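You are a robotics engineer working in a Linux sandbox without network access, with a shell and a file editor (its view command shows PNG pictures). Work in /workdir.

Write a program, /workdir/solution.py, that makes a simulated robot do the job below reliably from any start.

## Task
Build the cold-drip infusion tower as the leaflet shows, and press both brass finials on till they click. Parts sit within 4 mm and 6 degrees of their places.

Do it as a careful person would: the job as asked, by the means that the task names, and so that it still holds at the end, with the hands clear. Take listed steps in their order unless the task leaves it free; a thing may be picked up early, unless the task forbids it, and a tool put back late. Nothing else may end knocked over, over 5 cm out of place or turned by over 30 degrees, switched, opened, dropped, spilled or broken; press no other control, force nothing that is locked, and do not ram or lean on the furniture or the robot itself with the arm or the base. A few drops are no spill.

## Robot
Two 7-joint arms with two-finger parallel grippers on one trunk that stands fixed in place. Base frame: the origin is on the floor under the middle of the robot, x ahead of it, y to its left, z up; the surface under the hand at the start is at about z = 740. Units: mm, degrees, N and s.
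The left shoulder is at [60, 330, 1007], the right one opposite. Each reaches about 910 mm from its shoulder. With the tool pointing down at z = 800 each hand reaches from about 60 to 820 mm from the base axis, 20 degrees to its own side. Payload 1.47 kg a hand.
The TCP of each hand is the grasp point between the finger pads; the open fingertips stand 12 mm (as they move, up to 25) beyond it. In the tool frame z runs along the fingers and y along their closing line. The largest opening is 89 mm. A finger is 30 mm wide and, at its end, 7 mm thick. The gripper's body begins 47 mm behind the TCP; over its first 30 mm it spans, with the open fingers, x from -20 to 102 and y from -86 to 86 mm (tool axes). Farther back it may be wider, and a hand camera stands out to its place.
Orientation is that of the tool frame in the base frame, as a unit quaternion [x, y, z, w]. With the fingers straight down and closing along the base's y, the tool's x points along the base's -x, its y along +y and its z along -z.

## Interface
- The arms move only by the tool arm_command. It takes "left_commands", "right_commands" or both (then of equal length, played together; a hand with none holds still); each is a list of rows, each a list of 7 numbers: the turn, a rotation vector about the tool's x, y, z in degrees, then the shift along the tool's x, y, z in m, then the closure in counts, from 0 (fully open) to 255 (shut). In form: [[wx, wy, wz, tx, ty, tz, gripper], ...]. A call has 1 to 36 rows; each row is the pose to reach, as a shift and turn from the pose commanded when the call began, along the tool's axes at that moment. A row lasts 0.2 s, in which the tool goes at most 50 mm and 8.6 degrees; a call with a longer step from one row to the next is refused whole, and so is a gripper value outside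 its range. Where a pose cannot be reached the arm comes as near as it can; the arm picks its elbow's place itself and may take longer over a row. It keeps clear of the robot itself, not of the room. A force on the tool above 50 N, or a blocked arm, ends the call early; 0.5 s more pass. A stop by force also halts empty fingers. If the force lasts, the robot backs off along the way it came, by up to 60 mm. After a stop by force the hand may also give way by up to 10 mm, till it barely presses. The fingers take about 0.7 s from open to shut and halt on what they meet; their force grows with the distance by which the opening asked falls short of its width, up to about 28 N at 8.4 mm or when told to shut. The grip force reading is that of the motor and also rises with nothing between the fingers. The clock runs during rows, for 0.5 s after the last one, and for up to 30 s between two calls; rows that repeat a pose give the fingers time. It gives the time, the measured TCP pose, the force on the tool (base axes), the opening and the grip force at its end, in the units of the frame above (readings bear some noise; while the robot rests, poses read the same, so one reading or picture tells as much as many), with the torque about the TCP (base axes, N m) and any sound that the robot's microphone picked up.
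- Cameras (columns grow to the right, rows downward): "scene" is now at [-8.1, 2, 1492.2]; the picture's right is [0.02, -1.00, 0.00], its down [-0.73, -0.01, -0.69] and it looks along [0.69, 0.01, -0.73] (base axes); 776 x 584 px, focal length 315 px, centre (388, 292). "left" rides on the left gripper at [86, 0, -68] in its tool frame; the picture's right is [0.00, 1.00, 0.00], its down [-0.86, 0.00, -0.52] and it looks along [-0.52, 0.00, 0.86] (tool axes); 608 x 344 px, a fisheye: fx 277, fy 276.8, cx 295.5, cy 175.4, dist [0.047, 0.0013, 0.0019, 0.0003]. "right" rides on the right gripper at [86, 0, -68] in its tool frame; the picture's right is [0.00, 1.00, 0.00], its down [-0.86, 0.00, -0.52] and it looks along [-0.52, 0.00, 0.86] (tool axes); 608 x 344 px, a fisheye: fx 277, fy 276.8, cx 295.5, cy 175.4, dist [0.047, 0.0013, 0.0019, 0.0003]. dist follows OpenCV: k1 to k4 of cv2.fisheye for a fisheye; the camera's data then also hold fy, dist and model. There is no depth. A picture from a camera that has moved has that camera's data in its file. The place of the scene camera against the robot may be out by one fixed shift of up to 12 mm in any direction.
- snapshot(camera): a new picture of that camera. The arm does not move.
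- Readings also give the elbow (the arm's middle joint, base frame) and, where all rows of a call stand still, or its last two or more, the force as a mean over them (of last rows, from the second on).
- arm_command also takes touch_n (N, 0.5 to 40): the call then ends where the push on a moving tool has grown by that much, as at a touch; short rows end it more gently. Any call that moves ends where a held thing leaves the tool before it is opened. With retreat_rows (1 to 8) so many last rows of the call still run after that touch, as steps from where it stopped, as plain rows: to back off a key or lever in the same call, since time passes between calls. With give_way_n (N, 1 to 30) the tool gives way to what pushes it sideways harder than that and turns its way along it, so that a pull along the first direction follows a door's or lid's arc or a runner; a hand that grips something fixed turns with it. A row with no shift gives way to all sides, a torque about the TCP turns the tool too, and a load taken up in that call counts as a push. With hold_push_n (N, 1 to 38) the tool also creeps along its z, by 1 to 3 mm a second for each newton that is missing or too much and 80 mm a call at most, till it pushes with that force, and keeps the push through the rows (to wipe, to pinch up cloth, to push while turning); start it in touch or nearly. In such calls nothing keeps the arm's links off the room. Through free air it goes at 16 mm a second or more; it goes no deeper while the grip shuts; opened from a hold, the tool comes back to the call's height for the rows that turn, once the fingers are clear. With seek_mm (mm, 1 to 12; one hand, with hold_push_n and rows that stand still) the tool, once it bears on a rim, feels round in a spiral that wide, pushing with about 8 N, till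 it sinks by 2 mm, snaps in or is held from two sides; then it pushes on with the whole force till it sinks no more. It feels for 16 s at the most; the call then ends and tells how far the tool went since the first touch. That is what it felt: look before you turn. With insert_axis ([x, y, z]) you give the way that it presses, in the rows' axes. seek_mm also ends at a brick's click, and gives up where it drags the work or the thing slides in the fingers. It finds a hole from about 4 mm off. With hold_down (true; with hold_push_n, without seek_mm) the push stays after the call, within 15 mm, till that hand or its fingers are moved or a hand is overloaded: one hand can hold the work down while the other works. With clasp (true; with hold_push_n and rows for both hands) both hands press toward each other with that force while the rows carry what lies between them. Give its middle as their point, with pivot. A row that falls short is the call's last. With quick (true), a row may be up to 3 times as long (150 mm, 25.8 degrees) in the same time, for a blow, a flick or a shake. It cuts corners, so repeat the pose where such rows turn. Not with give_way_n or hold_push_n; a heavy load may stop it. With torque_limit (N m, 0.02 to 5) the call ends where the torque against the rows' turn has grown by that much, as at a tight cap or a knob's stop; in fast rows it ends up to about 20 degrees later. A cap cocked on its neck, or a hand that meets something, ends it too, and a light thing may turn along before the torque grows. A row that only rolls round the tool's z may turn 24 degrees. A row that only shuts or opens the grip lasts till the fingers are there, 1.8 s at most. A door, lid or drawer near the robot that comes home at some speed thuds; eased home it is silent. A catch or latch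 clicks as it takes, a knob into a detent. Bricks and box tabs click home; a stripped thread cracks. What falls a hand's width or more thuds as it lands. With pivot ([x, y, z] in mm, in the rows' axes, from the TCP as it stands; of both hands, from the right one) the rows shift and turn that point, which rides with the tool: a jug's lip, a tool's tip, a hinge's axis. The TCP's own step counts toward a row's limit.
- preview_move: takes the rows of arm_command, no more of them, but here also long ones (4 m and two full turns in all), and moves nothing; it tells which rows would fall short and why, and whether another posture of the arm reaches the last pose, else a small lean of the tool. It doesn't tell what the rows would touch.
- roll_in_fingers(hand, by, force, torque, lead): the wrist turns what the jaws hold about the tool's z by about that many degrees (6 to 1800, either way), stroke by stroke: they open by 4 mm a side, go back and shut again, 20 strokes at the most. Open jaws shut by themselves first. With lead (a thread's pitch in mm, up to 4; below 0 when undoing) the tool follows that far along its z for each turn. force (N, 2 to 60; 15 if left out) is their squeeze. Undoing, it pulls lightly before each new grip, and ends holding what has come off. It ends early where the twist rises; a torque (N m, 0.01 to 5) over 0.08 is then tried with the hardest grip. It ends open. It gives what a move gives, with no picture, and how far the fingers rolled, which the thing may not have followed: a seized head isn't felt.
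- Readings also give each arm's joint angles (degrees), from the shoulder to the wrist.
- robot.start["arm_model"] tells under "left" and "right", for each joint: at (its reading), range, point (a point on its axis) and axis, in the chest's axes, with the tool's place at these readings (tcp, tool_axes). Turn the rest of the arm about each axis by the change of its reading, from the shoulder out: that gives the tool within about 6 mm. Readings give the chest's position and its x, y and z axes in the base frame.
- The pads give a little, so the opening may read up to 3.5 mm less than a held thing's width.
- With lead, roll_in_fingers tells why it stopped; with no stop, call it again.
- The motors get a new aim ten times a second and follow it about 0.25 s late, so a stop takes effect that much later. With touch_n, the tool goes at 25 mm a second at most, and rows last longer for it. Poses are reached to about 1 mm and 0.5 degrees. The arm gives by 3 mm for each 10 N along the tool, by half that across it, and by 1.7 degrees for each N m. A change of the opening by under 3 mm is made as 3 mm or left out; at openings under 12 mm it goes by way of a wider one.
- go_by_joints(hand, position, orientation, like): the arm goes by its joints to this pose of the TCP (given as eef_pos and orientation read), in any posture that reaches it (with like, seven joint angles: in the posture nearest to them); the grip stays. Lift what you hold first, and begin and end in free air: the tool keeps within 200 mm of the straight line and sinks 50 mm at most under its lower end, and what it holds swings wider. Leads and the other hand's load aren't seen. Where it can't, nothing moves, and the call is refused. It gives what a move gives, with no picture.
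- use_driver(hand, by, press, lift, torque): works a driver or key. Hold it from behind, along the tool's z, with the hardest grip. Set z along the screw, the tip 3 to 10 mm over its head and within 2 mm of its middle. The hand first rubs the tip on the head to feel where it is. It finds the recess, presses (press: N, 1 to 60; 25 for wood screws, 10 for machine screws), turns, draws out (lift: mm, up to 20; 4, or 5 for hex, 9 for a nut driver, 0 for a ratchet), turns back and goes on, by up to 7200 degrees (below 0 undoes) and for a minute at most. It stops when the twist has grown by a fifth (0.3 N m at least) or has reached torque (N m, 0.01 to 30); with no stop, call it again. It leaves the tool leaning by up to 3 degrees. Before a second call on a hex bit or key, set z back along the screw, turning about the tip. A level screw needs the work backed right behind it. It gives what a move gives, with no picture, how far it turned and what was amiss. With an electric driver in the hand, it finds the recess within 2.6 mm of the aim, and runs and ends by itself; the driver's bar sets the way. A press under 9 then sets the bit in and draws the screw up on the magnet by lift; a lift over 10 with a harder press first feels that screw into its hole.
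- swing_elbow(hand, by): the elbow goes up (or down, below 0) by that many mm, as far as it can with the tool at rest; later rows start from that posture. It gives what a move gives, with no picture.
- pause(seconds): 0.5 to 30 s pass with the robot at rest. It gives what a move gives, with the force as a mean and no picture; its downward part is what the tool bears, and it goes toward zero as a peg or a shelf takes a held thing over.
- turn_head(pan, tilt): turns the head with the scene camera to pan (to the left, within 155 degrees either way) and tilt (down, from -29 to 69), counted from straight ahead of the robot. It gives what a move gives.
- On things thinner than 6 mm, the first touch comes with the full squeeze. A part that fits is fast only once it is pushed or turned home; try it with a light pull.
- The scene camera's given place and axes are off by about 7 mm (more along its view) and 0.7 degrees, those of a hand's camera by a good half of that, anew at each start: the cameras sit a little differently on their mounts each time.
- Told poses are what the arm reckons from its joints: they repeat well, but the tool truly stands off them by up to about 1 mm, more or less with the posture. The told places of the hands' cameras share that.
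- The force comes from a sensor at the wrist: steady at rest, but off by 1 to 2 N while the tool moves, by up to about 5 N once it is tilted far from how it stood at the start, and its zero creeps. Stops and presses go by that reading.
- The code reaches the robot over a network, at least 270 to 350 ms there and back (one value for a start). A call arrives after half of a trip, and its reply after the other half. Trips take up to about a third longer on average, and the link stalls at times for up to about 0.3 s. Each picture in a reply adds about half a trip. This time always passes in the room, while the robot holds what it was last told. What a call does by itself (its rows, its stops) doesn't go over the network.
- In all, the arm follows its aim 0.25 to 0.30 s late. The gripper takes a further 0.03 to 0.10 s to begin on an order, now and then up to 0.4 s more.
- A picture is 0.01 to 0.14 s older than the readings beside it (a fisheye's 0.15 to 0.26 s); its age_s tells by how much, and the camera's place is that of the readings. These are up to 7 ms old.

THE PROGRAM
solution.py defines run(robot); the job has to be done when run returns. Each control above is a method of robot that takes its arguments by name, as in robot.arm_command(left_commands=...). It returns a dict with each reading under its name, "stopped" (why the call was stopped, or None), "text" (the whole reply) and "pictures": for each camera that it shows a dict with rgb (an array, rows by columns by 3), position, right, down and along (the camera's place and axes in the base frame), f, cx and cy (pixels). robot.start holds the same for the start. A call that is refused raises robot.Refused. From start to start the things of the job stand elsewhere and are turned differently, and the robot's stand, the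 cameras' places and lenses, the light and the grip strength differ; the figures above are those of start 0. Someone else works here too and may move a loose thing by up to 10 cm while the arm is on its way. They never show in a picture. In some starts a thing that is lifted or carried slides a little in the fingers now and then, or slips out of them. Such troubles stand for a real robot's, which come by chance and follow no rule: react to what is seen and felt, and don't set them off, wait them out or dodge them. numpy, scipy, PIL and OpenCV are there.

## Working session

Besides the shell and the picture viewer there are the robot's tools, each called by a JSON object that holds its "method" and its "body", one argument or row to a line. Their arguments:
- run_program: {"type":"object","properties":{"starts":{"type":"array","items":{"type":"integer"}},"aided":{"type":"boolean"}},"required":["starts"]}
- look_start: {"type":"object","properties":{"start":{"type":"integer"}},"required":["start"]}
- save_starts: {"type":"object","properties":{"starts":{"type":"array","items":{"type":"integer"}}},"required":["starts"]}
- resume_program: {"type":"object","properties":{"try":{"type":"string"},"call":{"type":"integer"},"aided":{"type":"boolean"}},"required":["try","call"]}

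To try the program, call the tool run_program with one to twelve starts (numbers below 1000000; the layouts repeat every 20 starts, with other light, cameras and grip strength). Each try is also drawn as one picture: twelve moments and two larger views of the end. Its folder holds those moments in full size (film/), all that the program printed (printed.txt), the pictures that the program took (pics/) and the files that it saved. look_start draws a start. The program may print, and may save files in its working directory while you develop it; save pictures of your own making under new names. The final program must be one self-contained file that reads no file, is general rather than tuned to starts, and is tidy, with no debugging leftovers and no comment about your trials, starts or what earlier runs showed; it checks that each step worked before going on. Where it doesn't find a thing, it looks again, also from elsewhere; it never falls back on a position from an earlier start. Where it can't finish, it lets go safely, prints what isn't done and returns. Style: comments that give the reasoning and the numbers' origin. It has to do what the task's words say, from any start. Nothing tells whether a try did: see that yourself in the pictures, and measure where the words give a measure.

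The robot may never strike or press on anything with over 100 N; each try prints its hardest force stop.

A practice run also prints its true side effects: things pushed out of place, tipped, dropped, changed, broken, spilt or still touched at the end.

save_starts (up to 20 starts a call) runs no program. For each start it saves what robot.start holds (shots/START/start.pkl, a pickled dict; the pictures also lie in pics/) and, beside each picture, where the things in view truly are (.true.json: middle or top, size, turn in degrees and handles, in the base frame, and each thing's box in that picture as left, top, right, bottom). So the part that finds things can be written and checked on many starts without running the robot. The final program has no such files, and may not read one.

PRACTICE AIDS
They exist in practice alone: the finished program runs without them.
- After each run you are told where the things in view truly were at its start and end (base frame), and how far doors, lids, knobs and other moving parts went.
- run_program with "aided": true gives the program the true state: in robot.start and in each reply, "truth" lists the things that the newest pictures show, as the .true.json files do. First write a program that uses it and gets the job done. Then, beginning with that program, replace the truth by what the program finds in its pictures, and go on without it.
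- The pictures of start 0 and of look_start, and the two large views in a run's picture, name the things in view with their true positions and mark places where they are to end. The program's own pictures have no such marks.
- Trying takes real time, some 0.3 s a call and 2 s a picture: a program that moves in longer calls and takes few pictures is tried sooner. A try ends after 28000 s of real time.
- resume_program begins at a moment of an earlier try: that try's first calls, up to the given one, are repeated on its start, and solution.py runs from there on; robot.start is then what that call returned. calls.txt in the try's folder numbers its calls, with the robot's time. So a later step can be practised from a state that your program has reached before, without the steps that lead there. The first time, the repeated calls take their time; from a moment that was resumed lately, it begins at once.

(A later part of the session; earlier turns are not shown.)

```bash
cd /workdir && cat src/a_base.py src/b_arm.py src/c_shapes.py
```

```text
"""Builds the cold-drip infusion tower.

The hand cameras survey the table and are calibrated on the tower's base. Each
part is then found by its colours, measured by its edges, picked up with a grasp
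that suits both ends of its way, measured again in the fingers, set down by feel
and checked. Units: mm, degrees, N. Poses are 4x4 matrices in the base frame.
"""
import itertools

import cv2
import numpy as np
from scipy import ndimage
from scipy.spatial import cKDTree
from scipy.spatial.transform import Rotation

TABLE = 740.0  # height of the work surface, from the task
X, Y, Z = np.eye(3)
SIDE = {"left": 1, "right": -1}  # sign of y on each hand's own side


class Trouble(Exception):
    """A step went wrong in a way that a new look and a new attempt may mend."""


# ------------------------------------------------------------------ geometry

def shift(vector):
    pose = np.eye(4)
    pose[:3, 3] = vector
    return pose


def turn(vector):
    """Rotation about the origin by a rotation vector in degrees."""
    pose = np.eye(4)
    pose[:3, :3] = cv2.Rodrigues(np.radians(np.asarray(vector, float)))[0]
    return pose


def apply(pose, points):
    """Points carried by a pose; a stack of poses gives a stack of point sets."""
    return points @ np.swapaxes(pose[..., :3, :3], -1, -2) + pose[..., None, :3, 3]


def inverse(pose):
    return np.linalg.inv(pose)


def norm(vectors):
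    return np.linalg.norm(vectors, axis=-1)


def unit(vectors):
    return vectors / np.maximum(norm(vectors), 1e-9)[..., None]


def angle(a, b):
    return np.degrees(np.arccos(np.clip(np.sum(unit(a) * unit(b), axis=-1), -1, 1)))


def difference(a, b):
    """Pose b as seen from pose a: rotation vector in degrees, and shift."""
    step = inverse(a) @ b
    return Rotation.from_matrix(step[..., :3, :3]).as_rotvec(degrees=True), step[..., :3, 3]


def tool_pose(position, yaw, tilt=0.0):
    """Fingers down with the camera towards `yaw`, their tips swung `tilt` to that side."""
    return shift(position) @ turn(yaw * Z) @ turn(-tilt * Y) @ turn(180 * X)


def thin_out(points, cell):
    """Indices of one point in each cube of the given size."""
    return np.unique(np.round(points / cell), axis=0, return_index=True)[1]


def upright_along(axis):
    """The least rotation that takes the z axis to the given direction."""
    return turn(unit(np.cross(Z, axis) + 1e-8 * X) * angle(Z, axis))


# ------------------------------------------------------------------ the arms

def fingertip(width):
    """How far the fingertips stand beyond the TCP.

    The fingers swing on 55 mm links; this gives the task's 12 mm when they are
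    open and about 25 mm when they are nearly shut.
    """
    return np.sqrt(55 ** 2 - (width / 2 - 9) ** 2) - 30


def hand_spheres(width):
    """Spheres (x, y, z, radius) in the tool frame that cover a hand at this opening."""
    tip, half = fingertip(width), width / 2
    # A finger is 30 wide, 7 thick at its end and 13.5 behind that; its links bulge 41 out.
    finger = [(x, half + 3.5, tip - 3.5, 4) for x in (-11.5, -4, 4, 11.5)]
    finger += [(x, half + 7, tip - back, 7) for x in (-9, 0, 9) for back in (14, 25, 36)]
    finger += [(0, half + 14, tip - 48, 14), (0, half + 26, tip - 64, 16), (0, half / 2 + 26, -72, 20)]
    body = [(0, -22, -72, 25), (0, 0, -72, 25), (0, 22, -72, 25), (0, -12, -108, 39), (0, 12, -108, 39),
            (0, 0, -145, 45), (0, 0, -190, 50), (97, 0, -68, 31), (62, 0, -98, 24)]
    return np.array([(x, s * y, z, r) for x, y, z, r in finger for s in (1, -1)] + body)


class Arm:
    """One arm: its kinematics, from the robot's own model, and its movements."""

    # Joint bounds for planning. The third joint is held so that the elbow leans a little
    # inwards, away from any wall. The others stay so far from their stops, and from the
    # straight elbow and wrist, that rows can be followed without a swing of the elbow.
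    LOW = np.array([-120, -75, 10, 38, -140, 8, -140])
    HIGH = np.array([120, 100, 10, 165, 140, 150, 140])

    def __init__(self, robot, name):
        self.robot, self.name = robot, name
        self.reading = robot.start
        self.closure = 0
        self.load, self.grip = None, None  # the part in the fingers, and its pose in the tool frame
        self.doubts = []  # postures at which something went wrong, to be shunned in the next attempt
        model = robot.start["arm_model"][name]
        chest = shift(robot.start["chest position"])
        chest[:3, :3] = np.transpose(robot.start["chest axes"])
        self.zero = np.array(model["at"], float)
        self.pivots = apply(chest, np.array(model["point"], float))
        self.axes = unit(np.array(model["axis"]) @ chest[:3, :3].T)
        tool = shift(model["tcp"])
        tool[:3, :3] = Rotation.from_matrix(np.transpose(model["tool_axes"])).as_matrix()
        self.tool = chest @ tool

    def read(self, what):
        return np.array(self.reading[f"{self.name}_{what}"], float)

    @property
    def pose(self):
        pose = shift(self.read("eef_pos"))
        pose[:3, :3] = Rotation.from_quat(self.read("orientation")).as_matrix()
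        return pose

    @property
    def joints(self):
        return self.read("joint angles")

    @property
    def width(self):
        return float(self.read("width"))

    def forward(self, joints):
        """Tool poses, and each joint's pivot and axis, for rows of joint angles."""
        angles = np.radians(np.atleast_2d(joints) - self.zero)
        chain = np.tile(np.eye(4), (len(angles), 1, 1))
        pivots, axes = [], []
        for pivot, axis, a in zip(self.pivots, self.axes, angles.T):
            pivots.append(chain[:, :3, :3] @ pivot + chain[:, :3, 3])
            axes.append(chain[:, :3, :3] @ axis)
            cross = np.zeros((4, 4))
            cross[:3, :3] = np.cross(np.eye(3), axis)
            cross[:3, 3] = np.cross(pivot, axis)
            chain = chain @ (np.eye(4) + np.sin(a)[:, None, None] * cross
                             + (1 - np.cos(a))[:, None, None] * (cross @ cross))
        return chain @ self.tool, np.stack(pivots, 1), np.stack(axes, 1)

    def solve(self, poses, seeds=None):
        """Joint angles for a stack of tool poses, and which of them are reached."""
        if seeds is None:
            # Arm turned towards the wrist, and the hand rolled to its heading.
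            wrist = poses[:, :3, 3] - 200 * poses[:, :3, 2] - self.pivots[0]
            azimuth = np.degrees(np.arctan2(wrist[:, 1], wrist[:, 0]))
            heading = np.degrees(np.arctan2(poses[:, 1, 0] + poses[:, 0, 1], poses[:, 0, 0] - poses[:, 1, 1]))
            sign = np.sign(self.axes[0, 2])
            seeds = np.tile([0.0, 5, 0, 105, 0, 70, 0], (len(poses), 1))
            seeds[:, 0] = sign * azimuth
            seeds[:, 6] = sign * ((azimuth - heading + 180) % 360 - 180)
        joints = np.clip(np.broadcast_to(seeds, (len(poses), 7)), self.LOW, self.HIGH)
        miss = np.full(len(poses), np.inf)
        for _ in range(40):
            busy = miss > 0.2
            if not busy.any():
                break
            tool, pivots, axes = self.forward(joints[busy])
            spin = Rotation.from_matrix(poses[busy, :3, :3] @ np.swapaxes(tool[:, :3, :3], 1, 2))
            # A turn counts as the shift that it gives at the end of a 200 mm lever.
            error = np.hstack([poses[busy, :3, 3] - tool[:, :3, 3], 200 * spin.as_rotvec()])
            rates = np.concatenate([np.cross(axes, tool[:, None, :3, 3] - pivots), 200 * axes], 2)
            rates[:, 2] = 0
            damped = np.swapaxes(rates, 1, 2) @ rates + 60 * np.eye(6)
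            step = np.degrees(rates @ np.linalg.solve(damped, error[..., None]))[..., 0]
            step *= 25 / np.maximum(abs(step).max(1, keepdims=True), 25)
            joints[busy] = np.clip(joints[busy] + step, self.LOW, self.HIGH)
            miss[busy] = norm(error)
        return joints, miss < 1

    def link_spheres(self, joints):
        """Centres and radii of spheres round the wrist, the forearm and the elbow.

        The joint housings stand out sideways, 115 mm at the elbow.
        """
        tool, pivots, _ = self.forward(joints)
        elbow, wrist = pivots[:, 3], pivots[:, 5]
        centres = [tool[:, :3, 3] - 240 * tool[:, :3, 2]]
        centres += [wrist + (elbow - wrist) * k for k in (0, 0.25, 0.5, 0.75, 1)]
        return np.stack(centres, 1), np.array([65.0, 75, 75, 85, 105, 120])

    def take(self, reply, touch=False):
        """Keeps a call's readings, and returns whether it ended at a touch that was asked for."""
        self.reading = reply
        if self.load and self.width < 3:
            name, self.load.pose, self.load = self.load.shape.name, None, None
            raise Trouble(f"the {name} has slipped out of the fingers")
        if reply["stopped"] and not touch:
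            raise Trouble(f"the {self.name} arm was {reply['stopped']}")
        return bool(reply["stopped"])

    def command(self, poses, **options):
        """Sends tool poses as rows."""
        turns, shifts = difference(self.pose, np.array(poses))
        rows = [[*w, *(t / 1000), self.closure] for w, t in zip(turns.tolist(), shifts)]
        return self.take(self.robot.arm_command(**{f"{self.name}_commands": rows}, **options), "touch_n" in options)

    def line(self, goal, step=12.0, **options):
        """Moves straight to a pose, `step` mm a row, and lets the tool settle there."""
        start = self.pose
        spin, move = difference(start, goal)
        count = int(min(33, np.ceil(max(norm(move) / step, norm(spin) / 5, 1e-6))))
        poses = [start @ shift(move * k) @ turn(spin * k) for k in np.arange(1, count + 1) / count]
        return self.command(poses + [goal], **options)

    def swing(self, joints, pose=None, splits=2):
        """Goes to a posture by the joints, each turning evenly from where it stands."""
        if pose is None:
            pose = self.forward(joints)[0][0]
        try:
            self.take(self.robot.go_by_joints(
                hand=self.name, position=pose[:3, 3].tolist(), like=joints.tolist(),
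                orientation=Rotation.from_matrix(pose[:3, :3]).as_quat().tolist()))
        except self.robot.Refused as refusal:
            if not splits:
                raise Trouble(f"the {self.name} arm would not move: {refusal}") from None
            # The robot limits how far one move may bow out, so halves may do where the whole won't.
            self.swing((self.joints + joints) / 2, None, splits - 1)
            self.swing(joints, pose, splits - 1)
        if norm(self.pose[:3, 3] - pose[:3, 3]) > 10:
            raise Trouble(f"the {self.name} arm did not arrive")

    def set_width(self, width):
        """Opens or shuts the fingers; the 255 counts span the 89 mm evenly."""
        self.closure = int(np.clip(round((89 - width) / 89 * 255), 0, 255))
        self.command([self.pose] * 3)

# ------------------------------------------------------------------ the parts' shapes
# Each shape is a few simple pieces round the z axis, with z = 0 at its foot. A piece
# tells what lies inside it, which edges it shows to an eye, and points on its skin.

def ring(radius, z, spacing):
    """Points on a circle round the z axis, and their tangents."""
    a = np.linspace(0, 2 * np.pi, max(8, int(2 * np.pi * radius / spacing)), endpoint=False)
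    return (np.column_stack([radius * np.cos(a), radius * np.sin(a), np.full(len(a), z)]),
            np.column_stack([-np.sin(a), np.cos(a), 0 * a]))


class Round:
    """A cylinder, cone or tube from height z0 to z1."""

    def __init__(self, material, z0, z1, r0, r1=None, bore=0.0, rims=(0, 1)):
        self.material, self.bore, self.rims = material, bore, rims
        self.z, self.r = (z0, z1), (r0, r0 if r1 is None else r1)

    def depth(self, points):
        radius, z = np.hypot(points[..., 0], points[..., 1]), points[..., 2]
        depth = np.minimum(np.interp(z, self.z, self.r) - radius, np.minimum(z - self.z[0], self.z[1] - z))
        return np.minimum(depth, radius - self.bore) if self.bore else depth

    def edges(self, eye, spacing):
        edges = [ring(r, self.z[end], spacing) for end in self.rims for r in (self.r[end], self.bore) if r]
        slope = (self.r[1] - self.r[0]) / (self.z[1] - self.z[0])
        # The two lines along which the sight grazes the side.
        graze = (self.r[0] + slope * (eye[2] - self.z[0])) / max(np.hypot(eye[0], eye[1]), 1e-6)
        if abs(graze) < 1:
            z = np.arange(self.z[0] + spacing / 2, self.z[1], spacing)
            for a in np.arctan2(eye[1], eye[0]) + np.arccos(graze) * np.array([1, -1]):
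                out = np.array([np.cos(a), np.sin(a), 0])
                edges.append((np.outer(np.interp(z, self.z, self.r), out) + np.outer(z, Z),
                              np.tile(unit(slope * out + Z), (len(z), 1))))
        return edges

    def skin(self):
        heights = np.linspace(*self.z, int((self.z[1] - self.z[0]) / 4) + 2)
        rings = [(np.interp(z, self.z, self.r), z) for z in heights]
        if self.material != "glass":
            rings += [(r, z) for z, top in zip(self.z, self.r) for r in np.arange(top - 3, self.bore, -4)]
        return np.vstack([ring(r, z, 4)[0] for r, z in rings])


class Ball:
    def __init__(self, material, z, radius):
        self.material, self.centre, self.radius = material, z * Z, radius

    def depth(self, points):
        return self.radius - norm(points - self.centre)

    def edges(self, eye, spacing):
        sight = eye - self.centre
        ahead = self.radius ** 2 / norm(sight)
        points, tangents = ring(np.sqrt(max(self.radius ** 2 - ahead ** 2, 1)), ahead, spacing)
        facing = upright_along(sight)[:3, :3]
        return [(points @ facing.T + self.centre, tangents @ facing.T)]

    def skin(self):
        return np.vstack([ring(self.radius * np.sin(a), self.radius * np.cos(a), 4)[0]
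                          for a in np.linspace(0.2, np.pi - 0.2, 9)]) + self.centre


class Plate:
    """A flat piece; `inside` gives how far points (x, y) lie within its outline."""

    def __init__(self, material, thickness, inside, rims=(0, 1)):
        self.material, self.thickness, self.inside, self.rims = material, thickness, inside, rims
        grid = np.mgrid[-110.1:110:0.5, -70.1:70:0.5].reshape(2, -1).T
        near = grid[abs(inside(grid)) < 0.25]
        inward = np.column_stack([inside(near + d) - inside(near - d) for d in np.eye(2) / 100])
        self.outline = np.pad(near - unit(inward) * inside(near)[:, None], ((0, 0), (0, 1)))
        self.tangents = np.cross(Z, np.pad(unit(inward), ((0, 0), (0, 1))))

    def depth(self, points):
        return np.minimum(self.inside(points[..., :2]), np.minimum(points[..., 2], self.thickness - points[..., 2]))

    def edges(self, eye, spacing):
        some = thin_out(self.outline, spacing)
        return [(self.outline[some] + end * self.thickness * Z, self.tangents[some]) for end in self.rims]

    def skin(self):
        face = np.mgrid[-110:110:4.0, -70:70:4.0, 0:1].reshape(3, -1).T
        face = face[self.inside(face[:, :2]) > 0]
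        rim = self.outline[thin_out(self.outline, 4)]
        return np.vstack([face, face + self.thickness * Z] + [rim + z * Z for z in np.linspace(0, self.thickness, 4)])


POST_PITCH = 64.0  # from the tower's middle to each post


def slab(xy, length, width, corner):
    beyond = abs(xy) - [length / 2 - corner, width / 2 - corner]
    return corner - norm(np.maximum(beyond, 0)) - np.minimum(beyond.max(-1), 0)


def holes(xy, middle, post):
    return np.minimum(norm(xy) - middle, norm(abs(xy) - [POST_PITCH, 0]) - post)


class Shape:
    """`racked` is the foot's height in its holder; `tilts` are the ways it can lie on the table."""

    def __init__(self, name, pieces, tilts=(0,), racked=None):
        self.name, self.pieces, self.tilts, self.racked = name, pieces, tilts, racked
        skins = [piece.skin() for piece in pieces]
        self.skin = np.vstack(skins)
        self.materials = np.concatenate([[p.material] * len(s) for p, s in zip(pieces, skins)])
        self.height = self.skin[:, 2].max()
        self.centre = self.height / 2 * Z
        self.size = norm(self.skin - self.centre).max()
        self.flat = isinstance(pieces[0], Plate)
        self.glassy = "glass" in self.materials
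        box = np.mgrid[tuple(slice(low, high, 3.5) for low, high in zip(self.skin.min(0), self.skin.max(0)))]
        self.core = box.reshape(3, -1).T[self.depth(box.reshape(3, -1).T) > 1]

    def resting_poses(self, astray=False):
        """Each way it can rest, with its centre over the origin.

        A part that has gone astray leans on something, or lies on the base or a holder.
        """
        poses = [] if self.racked is None or astray else [shift((TABLE + self.racked) * Z)]
        ways = [(tilt, 28 * astray) for tilt in self.tilts]
        if astray:
            ways += [(tilt, 0) for tilt in ((10, 20, 35) if self.flat else range(15, 180, 15))]
        for tilt, floor in ways:
            pose = turn(tilt * Y) @ shift(-self.centre)
            pose = shift((TABLE + floor - apply(pose, self.skin)[:, 2].min()) * Z) @ pose
            # Headings lie so close that no end of it is more than about 8 mm out.
            span = 360 if tilt % 180 else 180 if self.flat else 1
            poses += [turn(yaw * Z) @ pose for yaw in range(0, span, 10 if self.size > 60 else 20)]
        return poses

    def depth(self, points):
        return np.max([piece.depth(points) for piece in self.pieces], axis=0)

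    def hides(self, points):
        """Which points lie inside an opaque piece."""
        inside = np.zeros(points.shape[:-1], bool)
        near = norm(points - self.centre) < self.size
        for piece in self.pieces:
            if piece.material != "glass":
                inside[near] |= piece.depth(points[near]) > 0.15
        return inside


def post_head(shoulder, top):
    """A post's upper end: the collar that carries a shelf, and the chamfered pin."""
    return [Round("dark", shoulder - 16, shoulder - 12, 9.2, 10.9, rims=()),
            Round("dark", shoulder - 12, shoulder, 10.8, rims=(1,)),
            Round("brass", shoulder, top - 1.5, 6), Round("brass", top - 1.5, top, 6, 4.7, rims=(1,))]


# The sizes were measured on the parts. Rims that show no clear edge are left out.
BASE = Shape("base", [
    Plate("red", 26, lambda xy: np.minimum(slab(xy, 190, 120, 12), holes(xy, 29.3, 6.3)), rims=(1,))])
SHELF = Shape("ring shelf", [
    Plate("red", 12, lambda xy: np.minimum(np.maximum(slab(xy, 159, 31, 15.5), 38 - norm(xy)), holes(xy, 27, 6.5)))])
LONG_POST = Shape("long post", [
    Round("brass", 0, 16, 6, rims=()), Round("dark", 16, 28, 10.8, rims=(0,)), Round("dark", 28, 32, 10.6, 9, rims=()),
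    Round("dark", 32, 122, 9, rims=()), *post_head(138, 165)], tilts=(90,), racked=10)
SHORT_POST = Shape("short post", [
    Round("brass", 0, 18, 10.9), Round("dark", 18, 21, 10.8, 9, rims=()), Round("dark", 21, 56, 9, rims=()),
    *post_head(72, 95)], tilts=(0, 90), racked=14)
FINIAL = Shape("finial", [
    Round("brass", 0, 0.5, 10.35, bore=6.5, rims=(0,)), Round("brass", 0.5, 13.5, 10.35, rims=(1,)),
    Ball("brass", 22, 11.2)], tilts=(0, 89))
FLASK = Shape("catch flask", [
    Round("glass", 0, 1, 27, 28.2, rims=(1,)), Round("glass", 1, 37, 28.2, rims=()),
    Round("glass", 37, 54, 28.2, 18.8, rims=()), Round("glass", 54, 62, 18.8, rims=()),
    Round("glass", 62, 65.7, 19, 20.7, rims=(1,))], tilts=(0, 90))
CHAMBER = Shape("infusion chamber", [
    Round("glass", 0, 14, 3.5, 6, rims=()), Round("glass", 14, 96, 25.9, rims=(1,)),
    Round("brass", 72, 77, 30.5, bore=26)], tilts=(85, 98, 180), racked=20)
RESERVOIR = Shape("drip reservoir", [
    Round("brass", 0, 25.5, 5.4, rims=(1,)), Round("glass", 25.5, 89.5, 25.8, rims=(1,)),
    Round("brass", 47.3, 52.6, 30.3, bore=25.8)], tilts=(0, 77, 98, 180))
FILTER = Shape("steel filter", [
    Round("steel", 0, 5, 22), Round("steel", 5, 73, 2.1, rims=()), Round("black", 73, 84.5, 6.8),
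    Round("black", 84.5, 86, 6.8, 5.3, rims=())], tilts=(0, 100))
LID = Shape("wooden lid", [
    Round("red", 0, 7, 21.5), Round("red", 7, 12, 27.3), Round("dark", 12, 25.5, 7, 9.3, rims=()),
    Round("dark", 25.5, 27.3, 9.3, 8.4, rims=(1,))], tilts=(0, 140))


class Thing:
    """A part and where it is believed to be; the pose is None while it is lost."""

    def __init__(self, shape, pose=None, astray=False):
        self.shape, self.pose, self.astray = shape, pose, astray

    @property
    def centre(self):
        return apply(self.pose, self.shape.centre)[0]

    @property
    def top(self):
        return apply(self.pose, self.shape.height * Z)[0]

    @property
    def skin(self):
        return apply(self.pose, self.shape.skin)

    def depth(self, points):
        return self.shape.depth(apply(inverse(self.pose), points))

    def overlaps(self, other):
        """Whether the two would have to share some room."""
        return (norm(self.centre - other.centre) < self.shape.size + other.shape.size
                and any((a.depth(apply(b.pose, b.shape.core)) > 0).mean() > 0.04 for a, b in ((self, other), (other, self))))

    @property
    def lean(self):
        return angle(self.pose[:3, 2], Z)
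```

```bash
cd /workdir && cat src/d_view.py src/e_find.py
```

```text
# ------------------------------------------------------------------ pictures

class Camera:
    """What is learnt about one hand camera: how it truly sits, and its colour cast."""

    def __init__(self):
        self.correction = np.eye(4)
        self.cast = np.zeros(2)


class View:
    """One picture of a hand camera, with the hand's pose and opening at the time."""

    def __init__(self, picture, camera, tool, width):
        self.picture, self.camera, self.tool = picture, camera, tool
        self.told = shift(picture["position"])
        self.told[:3, :3] = Rotation.from_matrix(
            np.column_stack([picture["right"], picture["down"], picture["along"]])).as_matrix()
        self.rgb = cv2.GaussianBlur(picture["rgb"].astype(np.float32), (0, 0), 0.7)
        # Blind are the black corners outside the lens's circle, and the hand's own fingers.
        rows, columns = np.indices(self.rgb.shape[:2])
        self.clear = (np.hypot(columns - picture["cx"], rows - picture["cy"]) < 1.14 * picture["f"]).astype(np.uint8)
        tip, half = fingertip(width), width / 2
        for side in (1, -1):
            for box in ([(-15, 15), (0, 7.5), (0, 44)], [(-15, 15), (0, 14), (7, 44)],
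                        [(-15, 15), (2, 25), (36, 75)], [(-15, 15), (10, 43), (50, 85)]):
                corners = np.array([(x, side * (half + y), tip - z) for x, y, z in itertools.product(*box)])
                outline = cv2.convexHull(self.project(apply(tool, corners)).round().astype(np.int32))
                cv2.fillConvexPoly(self.clear, outline, 0)
        self.clear = cv2.erode(self.clear, np.ones((7, 7)), borderValue=0)

    @property
    def pose(self):
        return self.told @ self.camera.correction

    @property
    def eye(self):
        return self.pose[:3, 3]

    def project(self, points):
        """Pixel of each point, by OpenCV's fisheye model."""
        pose, lens = self.pose, self.picture
        x, y, z = np.moveaxis((points - pose[:3, 3]) @ pose[:3, :3], -1, 0)
        out = np.hypot(x, y) + 1e-9
        off = np.minimum(np.arctan2(out, z), 1.5)
        scale = off * np.polyval([*lens["dist"][::-1], 1], off * off) / out
        return np.stack([lens["cx"] + lens["f"] * x * scale, lens["cy"] + lens["fy"] * y * scale], -1)

    @staticmethod
    def sample(image, pixels):
        """An image's values at pixels given as an array (rows, columns, 2); 0 outside."""
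        return cv2.remap(image, pixels.astype(np.float32), None, cv2.INTER_LINEAR)

    def sees(self, points, things):
        """Which points are in the picture and hidden by none of these things."""
        seen = self.sample(self.clear, self.project(points)[None])[0] > 0
        for thing in things:
            start = apply(inverse(thing.pose), points)
            way = unit(apply(inverse(thing.pose), self.eye) - start)
            # Only the stretch of each line of sight that passes the thing is tried.
            along = np.sum((thing.shape.centre - start) * way, axis=1)
            size = thing.shape.size
            near = seen & (along > -size) & (norm(start + along[:, None] * way - thing.shape.centre) < size)
            steps = np.maximum(along[near, None] - size, 1) + np.arange(0, 2 * size, 2.5)
            seen[near] = ~thing.shape.hides(start[near, None] + steps[..., None] * way[near, None]).any(1)
        return seen

    def model_edges(self, thing, others):
        """The thing's edges that this picture should show, in the thing's own frame."""
        eye = apply(inverse(thing.pose), self.eye)[0]
        spacing = 3 * norm(eye - thing.shape.centre) / self.picture["f"]  # three pixels
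        edges = [edge for piece in thing.shape.pieces for edge in piece.edges(eye, spacing)]
        points, tangents = map(np.vstack, zip(*edges))
        seen = self.sees(apply(thing.pose, points), [thing, *others])
        return points[seen], tangents[seen]

    def find_edges(self, points, tangents, reach):
        """Looks across each model edge for the picture's edge, within about `reach` pixels.

        Returns the normals, the offsets along them, and weights from 0 to 1.
        """
        pixels = self.project(points)
        along = unit(self.project(points + tangents) - pixels)
        normals = along[:, ::-1] * [1, -1]
        steps = np.arange(-np.ceil(2.5 * reach + 1.5), 2.5 * reach + 2.5, 0.5)
        across = pixels[:, None] + steps[:, None] * normals[:, None]
        before, on, after = (self.sample(self.rgb, across + k * along[:, None]) for k in (-1, 0, 1))
        colour = (before + on + after) / 3
        # Contrast counts against the brightness there, so that shade makes no difference.
        level = colour.mean((1, 2))[:, None] + 25
        change = norm(colour[:, 2:] - colour[:, :-2]) / level
        lengthwise = norm(after - before)[:, 2:-2] / 2 / level
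        left, middle, right = change[:, :-2], change[:, 1:-1], change[:, 2:]
        offsets = steps[2:-2] + 0.25 * (right - left) / np.maximum(2 * middle - left - right, 1e-6)
        strength = np.clip((middle - 1.5 * lengthwise - 0.02) / 0.08, 0, 1) * (middle >= left) * (middle > right)
        weights = strength * np.exp(-0.5 * (offsets / reach) ** 2)
        best = np.arange(len(points)), weights.argmax(1)
        return normals, offsets[best] * (weights[best] > 0), weights[best]

    def agreement(self, thing):
        """The share of a thing's edges that the picture shows within a few pixels."""
        points, tangents = self.model_edges(thing, [])
        if not len(points):
            return 0.0
        return self.find_edges(apply(thing.pose, points), tangents @ thing.pose[:3, :3].T, 4)[2].mean()

    def rates(self, points, normals, frame):
        """Pixels that edges move along their normals as the points turn and shift in a frame."""
        pixels = self.project(points)
        push = np.column_stack([np.sum((self.project(points + axis / 10) - pixels) * normals, 1) * 10
                                for axis in frame[:3, :3].T])
        return np.hstack([np.cross(apply(inverse(frame), points), push) * np.pi / 180, push])


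def twist(values):
    """The pose for three turns (degrees) and three shifts."""
    return shift(values[3:]) @ turn(values[:3])


def fit(thing, views, spread, others=(), frame=None, reach=5.0, calibrate=False):
    """Moves a thing till its edges lie on those in the pictures; returns the share that do.

    `spread` is how far it may be off to begin with: three turns and three shifts in
    `frame`, by default level axes at its centre. With `calibrate` the views' camera is
    corrected as well; the task puts its error at some 4 mm and 0.4 degrees.
    """
    frame = shift(thing.centre) if frame is None else frame
    local = inverse(frame) @ thing.pose
    camera = views[0].camera
    firmness = 1 / np.maximum([*spread, *([0.4] * 3 + [4] * 3 if calibrate else [])], 1e-3) ** 2
    values = np.zeros(len(firmness))
    if calibrate:
        values[6:] = np.concatenate(difference(np.eye(4), camera.correction))
    schedule = [*np.geomspace(reach, 1, 7), 1, 1]
    for count, width in enumerate(schedule):
        if count % 3 == 0:
            edges = [view.model_edges(thing, others) for view in views]
        normal, pull, found = np.diag(firmness), -firmness * values, []
        for view, (points, tangents) in zip(views, edges):
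            if not len(points):
                continue
            points = apply(thing.pose, points)
            normals, offsets, weights = view.find_edges(points, tangents @ thing.pose[:3, :3].T, width)
            rates = view.rates(points, normals, shift(frame[:3, :3] @ values[3:6]) @ frame)
            if calibrate:
                rates = np.hstack([rates, -view.rates(points, normals, view.pose)])
            normal += rates.T * weights @ rates
            pull += rates.T * weights @ offsets
            found.append(weights)
        if not found:
            return 0.0
        values += np.linalg.solve(normal, pull)
        thing.pose = frame @ twist(values[:6]) @ local
        if calibrate:
            camera.correction = twist(values[6:])
    return np.concatenate(found).mean()


# ------------------------------------------------------------------ finding things

# Which of the maps in `material_maps` shows each material.
CHANNEL = {"red": 0, "brass": 1, "dark": 2, "black": 2, "glass": 3, "steel": 3}
CELL = 4.0  # mm between the places tried
LAYER = 6.0  # mm between the heights sampled
# Where parts can be: all that the two hands reach in front of the robot.
AREA = np.array([[200.0, -640], [940, 600]])


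def ramp(values, low, high):
    return np.clip((values - low) / (high - low), 0, 1)


def tints(rgb):
    """Logarithms of red over green and green over blue, which shade hardly changes."""
    return -np.diff(np.log(rgb + 6), axis=-1)


def learn_cast(views):
    """The table is grey and fills most of the work area, so its median tint is the cast."""
    grid = np.mgrid[420:740:10, -350:350:10, TABLE:TABLE + 1].reshape(3, -1).T
    colours = [view.sample(view.rgb, view.project(grid)[None])[0][view.sees(grid, [])] for view in views]
    views[0].camera.cast = np.median(tints(np.vstack(colours)), axis=0)


def material_maps(view):
    """How much each pixel looks like red wood, brass, something dark, and glass or steel."""
    warm, yellow = np.moveaxis(tints(view.rgb) - view.camera.cast, -1, 0)
    grey = 1 - ramp(np.hypot(warm, yellow), 0.08, 0.2)
    light = np.log(view.rgb.mean(2) + 6)
    light -= np.median(light[(grey > 0.5) & (view.clear > 0)])
    dark = ramp(-light, 0.45, 1.1)
    # Glass and steel are as grey as the table, but for their fine lines.
    lines = abs(cv2.GaussianBlur(light, (0, 0), 0.8) - cv2.GaussianBlur(light, (0, 0), 2.5))
    # Paper has such lines too, but is warmer; near coloured things the lines are theirs.
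    plain = cv2.erode(grey * (1 - dark), np.ones((7, 7))) * ramp(-cv2.GaussianBlur(warm, (0, 0), 3), -0.035, -0.01)
    marks = cv2.GaussianBlur(ramp(lines, 0.008, 0.03) * plain, (0, 0), 1.5)
    return np.dstack([ramp(warm - 0.75 * yellow, 0.02, 0.1), ramp(yellow - warm, 0.03, 0.38), dark, marks]).astype(np.float32)


class Volume:
    """The materials that several pictures show, averaged at each point over an area."""

    def __init__(self, views, area=AREA):
        self.views, self.layers = views, {}
        self.maps = [material_maps(view) for view in views]
        self.grid = np.moveaxis(np.mgrid[area[0, 0]:area[1, 0]:CELL, area[0, 1]:area[1, 1]:CELL, 0:1], 0, -1)[:, :, 0]

    def layer(self, z):
        if z not in self.layers:
            points, total, count = self.grid + z * Z, 0, 0.02
            for view, maps in zip(self.views, self.maps):
                pixels = view.project(points)
                # Nearer pictures show more, and count for more.
                weight = view.sample(view.clear, pixels) * (400 / norm(points - view.eye)) ** 2
                total, count = total + view.sample(maps, pixels) * weight[..., None], count + weight
            self.layers[z] = (total / count[..., None]).astype(np.float32)
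        return self.layers[z]

    def match(self, shape, pose):
        """For each place: how much more of its materials lies within the shape than round it."""
        reach = CELL * np.ceil(shape.size / CELL + 5)
        cells = np.moveaxis(np.mgrid[-reach:reach + 1:CELL, -reach:reach + 1:CELL, 0:1], 0, -1)[:, :, 0]
        heights = np.arange(TABLE + LAYER / 2, apply(pose, shape.skin)[:, 2].max(), LAYER)
        local = apply(inverse(pose), cells + heights[:, None, None, None] * Z)
        scores = []
        pieces = [piece for piece in shape.pieces if piece.material != "glass"] or shape.pieces
        for channel in {CHANNEL[piece.material] for piece in pieces}:
            depth = np.max([p.depth(local) for p in pieces if CHANNEL[p.material] == channel], axis=0)
            # Lines spread beyond the body that draws them.
            within = ramp(depth + (7 if channel == CHANNEL["glass"] else 0), -2, 1)
            if shape.racked and pose[2, 2] > 0.99 and pose[2, 3] == TABLE + shape.racked:
                within[heights < TABLE + 36] = 0  # hidden in its holder
            near, far = (ndimage.maximum_filter(within, (1, size, size)) for size in (3, 7))
            kernels = within / within.sum() - (far - near) / (far - near).sum()
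            scores.append(sum(cv2.filter2D(self.layer(z)[..., channel], -1, kernel, borderType=cv2.BORDER_CONSTANT)
                              for z, kernel in zip(heights, kernels) if kernel.any()))
        return np.prod(np.maximum(scores, 0), axis=0) ** (1 / len(scores))

    def clearness(self, thing):
        """1, or less where the thing's glass should be but the pictures show wood or black."""
        glass = thing.skin[thing.shape.materials == "glass"]
        if not len(glass):
            return 1.0
        murk = [view.sample(maps, view.project(glass)[None])[0][view.sees(glass, [])][:, [0, 2]].max(1)
                for view, maps in zip(self.views, self.maps)]
        return (1 - np.concatenate([*murk, [0]]).mean()) ** 2

    def candidates(self, shape, others, count, astray):
        """The best matches clear of other things, as (score, thing); some share a place."""
        peaks = []
        for pose in shape.resting_poses(astray):
            score = self.match(shape, pose)
            tops = np.argwhere((score == ndimage.maximum_filter(score, 7)) & (score > 0.05))
            tops = sorted(map(tuple, tops), key=lambda cell: -score[cell])[:count]
            peaks += [(score[cell], Thing(shape, shift(self.grid[cell]) @ pose, astray)) for cell in tops]
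        chosen = []
        # Most things stand as they were laid out, so upright matches are tried first.
        for score, thing in sorted(peaks, key=lambda peak: -peak[0] * (1.5 if peak[1].lean < 20 else 1)):
            repeats = any(norm(thing.centre - other.centre) < 30 and angle(thing.pose[:3, 2], other.pose[:3, 2]) < 19
                          for _, other in chosen)
            if not repeats and not any(map(thing.overlaps, others)):
                chosen.append((score, thing))
                if len(chosen) == count:
                    break
        return chosen


def resting_spread(thing):
    """How a thing at rest may be off from a rough pose: turns about x, y, z and shifts."""
    if thing.astray:
        return [8, 8, 10, 8, 8, 6]
    if thing.shape.flat:
        return [0, 0, 8, 8, 8, 0]
    return [0.3, 0.3, 0, 8, 8, 0] if thing.lean < 20 else [1, 1, 15, 8, 8, 0.3]


def search(shape, volume, others, count=16, astray=False):
    """Things of this shape that the pictures may show, as (belief, thing), best first."""
    found = []
    for colour, thing in volume.candidates(shape, others, count, astray):
        views = [view for view in volume.views if view.sees(thing.skin[::20], []).mean() > 0.5]
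        views = sorted(views, key=lambda view: norm(view.eye - thing.centre))[:6]
        if views:
            edges = fit(thing, views, resting_spread(thing), others, reach=4)
            thing.note = (colour, edges)  # dev
            likelihood = 0.65 if astray else 1 if thing.lean < 20 else 0.8
            found.append((np.sqrt(colour) * edges * volume.clearness(thing) * likelihood, thing))
    return sorted(found, key=lambda pair: -pair[0])


def plain(thing):
    """The share of its edges that a part shows at the least from close by; glass shows fewer."""
    return 0.33 if thing.shape.glassy else 0.45


def locate(part, view, others):
    """Measures a loose part from close by, and looks round for it if it is not there.

    Returns the share of its edges that were found.
    """
    def measured(thing):
        return fit(thing, [view], resting_spread(thing), others, reach=6), thing

    share, best = measured(Thing(part.shape, part.pose, part.astray))
    volume = Volume([view], part.centre[:2] + [[-150], [150]])  # things get moved by up to 100 mm
    for astray in (False, True):
        # Where the part shows plainly, only a better pose at that same place can replace it.
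        rivals = [measured(thing) for _, thing in search(part.shape, volume, others, 8, astray)
                  if share < plain(part) or thing.overlaps(best)]
        share, best = max([(share, best), *((value - 0.08, thing) for value, thing in rivals)], key=lambda pair: pair[0])
        if share > plain(part) + 0.1:
            break
    share, best = measured(best)
    part.pose, part.astray = best.pose, best.astray
    return share


def stereo(a, b):
    """Points on whatever stands on the table, from two pictures taken side by side."""
    across = unit(b.eye - a.eye)
    ahead = unit(a.pose[:3, 2] - across * (a.pose[:3, 2] @ across))
    # Both are redrawn so that a point shows in the same row: columns are angles along the baseline.
    step, disparities = 1 / a.picture["f"], 112
    pitch, sweep = np.mgrid[-1.1:1.1:step, -1.12 - disparities * step:1.12:step]
    rays = (np.sin(sweep)[..., None] * across + np.cos(sweep)[..., None]
            * (np.cos(pitch)[..., None] * ahead + np.sin(pitch)[..., None] * np.cross(ahead, across)))
    images, clear = [], []
    for view in (a, b):
        pixels = view.project(view.eye + rays)
        images.append(view.sample(np.log(view.rgb + 20), pixels))
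        clear.append(view.sample(view.clear, pixels) > 0)
    matcher = cv2.StereoSGBM_create(0, disparities, 5, 600, 2400, 1, 63, 20, 40, 1)
    disparity = matcher.compute(*(np.clip((image - 3) * 97, 0, 255).astype(np.uint8) for image in images)) / 16
    # Only sharp edges across the baseline are trusted: bare surfaces and shadows mislead.
    sharp = [norm(cv2.Sobel(image, cv2.CV_32F, 1, 0, scale=1 / 8)) > 0.07 for image in images]
    rows, columns = np.nonzero(clear[0] & sharp[0] & (disparity > 15))
    shifts = disparity[rows, columns]
    good = (clear[1] & sharp[1])[rows, (columns - shifts).round().astype(int)]
    ranges = norm(b.eye - a.eye) * np.cos(sweep[rows, columns] - shifts * step) / np.sin(shifts * step)
    points = (a.eye + rays[rows, columns] * ranges[:, None])[good]
    return points[(points[:, 2] > TABLE + 14) & (points[:, 2] < TABLE + 290) & (points[:, 0] > AREA[0, 0] + 40)]


def find_clutter(pairs, views, things):
    """Points that fill all else on the table, from its top down: holders, leaflets, bottles."""
    points = np.vstack([stereo(a, b) for a, b in pairs])
    points = points[thin_out(points, 3)]
    # The parts have shapes of their own, and must not leave a ghost when they are taken.
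    points = points[np.all([thing.depth(points) < -14 for thing in things], axis=0)]
    # A mismatch hangs in the air: from other sides, bare table shows in its place.
    seen, busy = 0, 0
    for view in views:
        contrast = cv2.morphologyEx(np.log(view.rgb + 20), cv2.MORPH_GRADIENT, np.ones((5, 5))).max(2)
        visible = view.sees(points, [])
        seen, busy = seen + visible, busy + visible * (view.sample(contrast, view.project(points)[None])[0] > 0.15)
    points = points[(busy >= 0.85 * seen) & (seen > 2)]
    points = points[cKDTree(points).query_ball_point(points, 15, return_length=True) >= 6]
    columns = np.vstack([points - drop * Z for drop in range(0, 290, 8)])
    columns = columns[columns[:, 2] > TABLE]
    return columns[thin_out(columns, 8)]


def find_wall(views):
    """The y at which the grey table meets the wall on its left; far off if it doesn't."""
    strip = np.moveaxis(np.mgrid[480:800:10, 380:900:2, TABLE:TABLE + 1], 0, -1)[:, :, 0]
    colour = [np.where(view.sample(view.clear, view.project(strip)) > 0,
                       np.sum(tints(view.sample(view.rgb, view.project(strip))) - view.camera.cast, -1), np.nan)
              for view in views]
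    colour = np.ma.median(np.ma.masked_invalid(np.vstack(colour)), axis=0).filled(1)
    return strip[0, np.flatnonzero(ndimage.median_filter(colour, 15) < 0.1).max(initial=0), 1]
```

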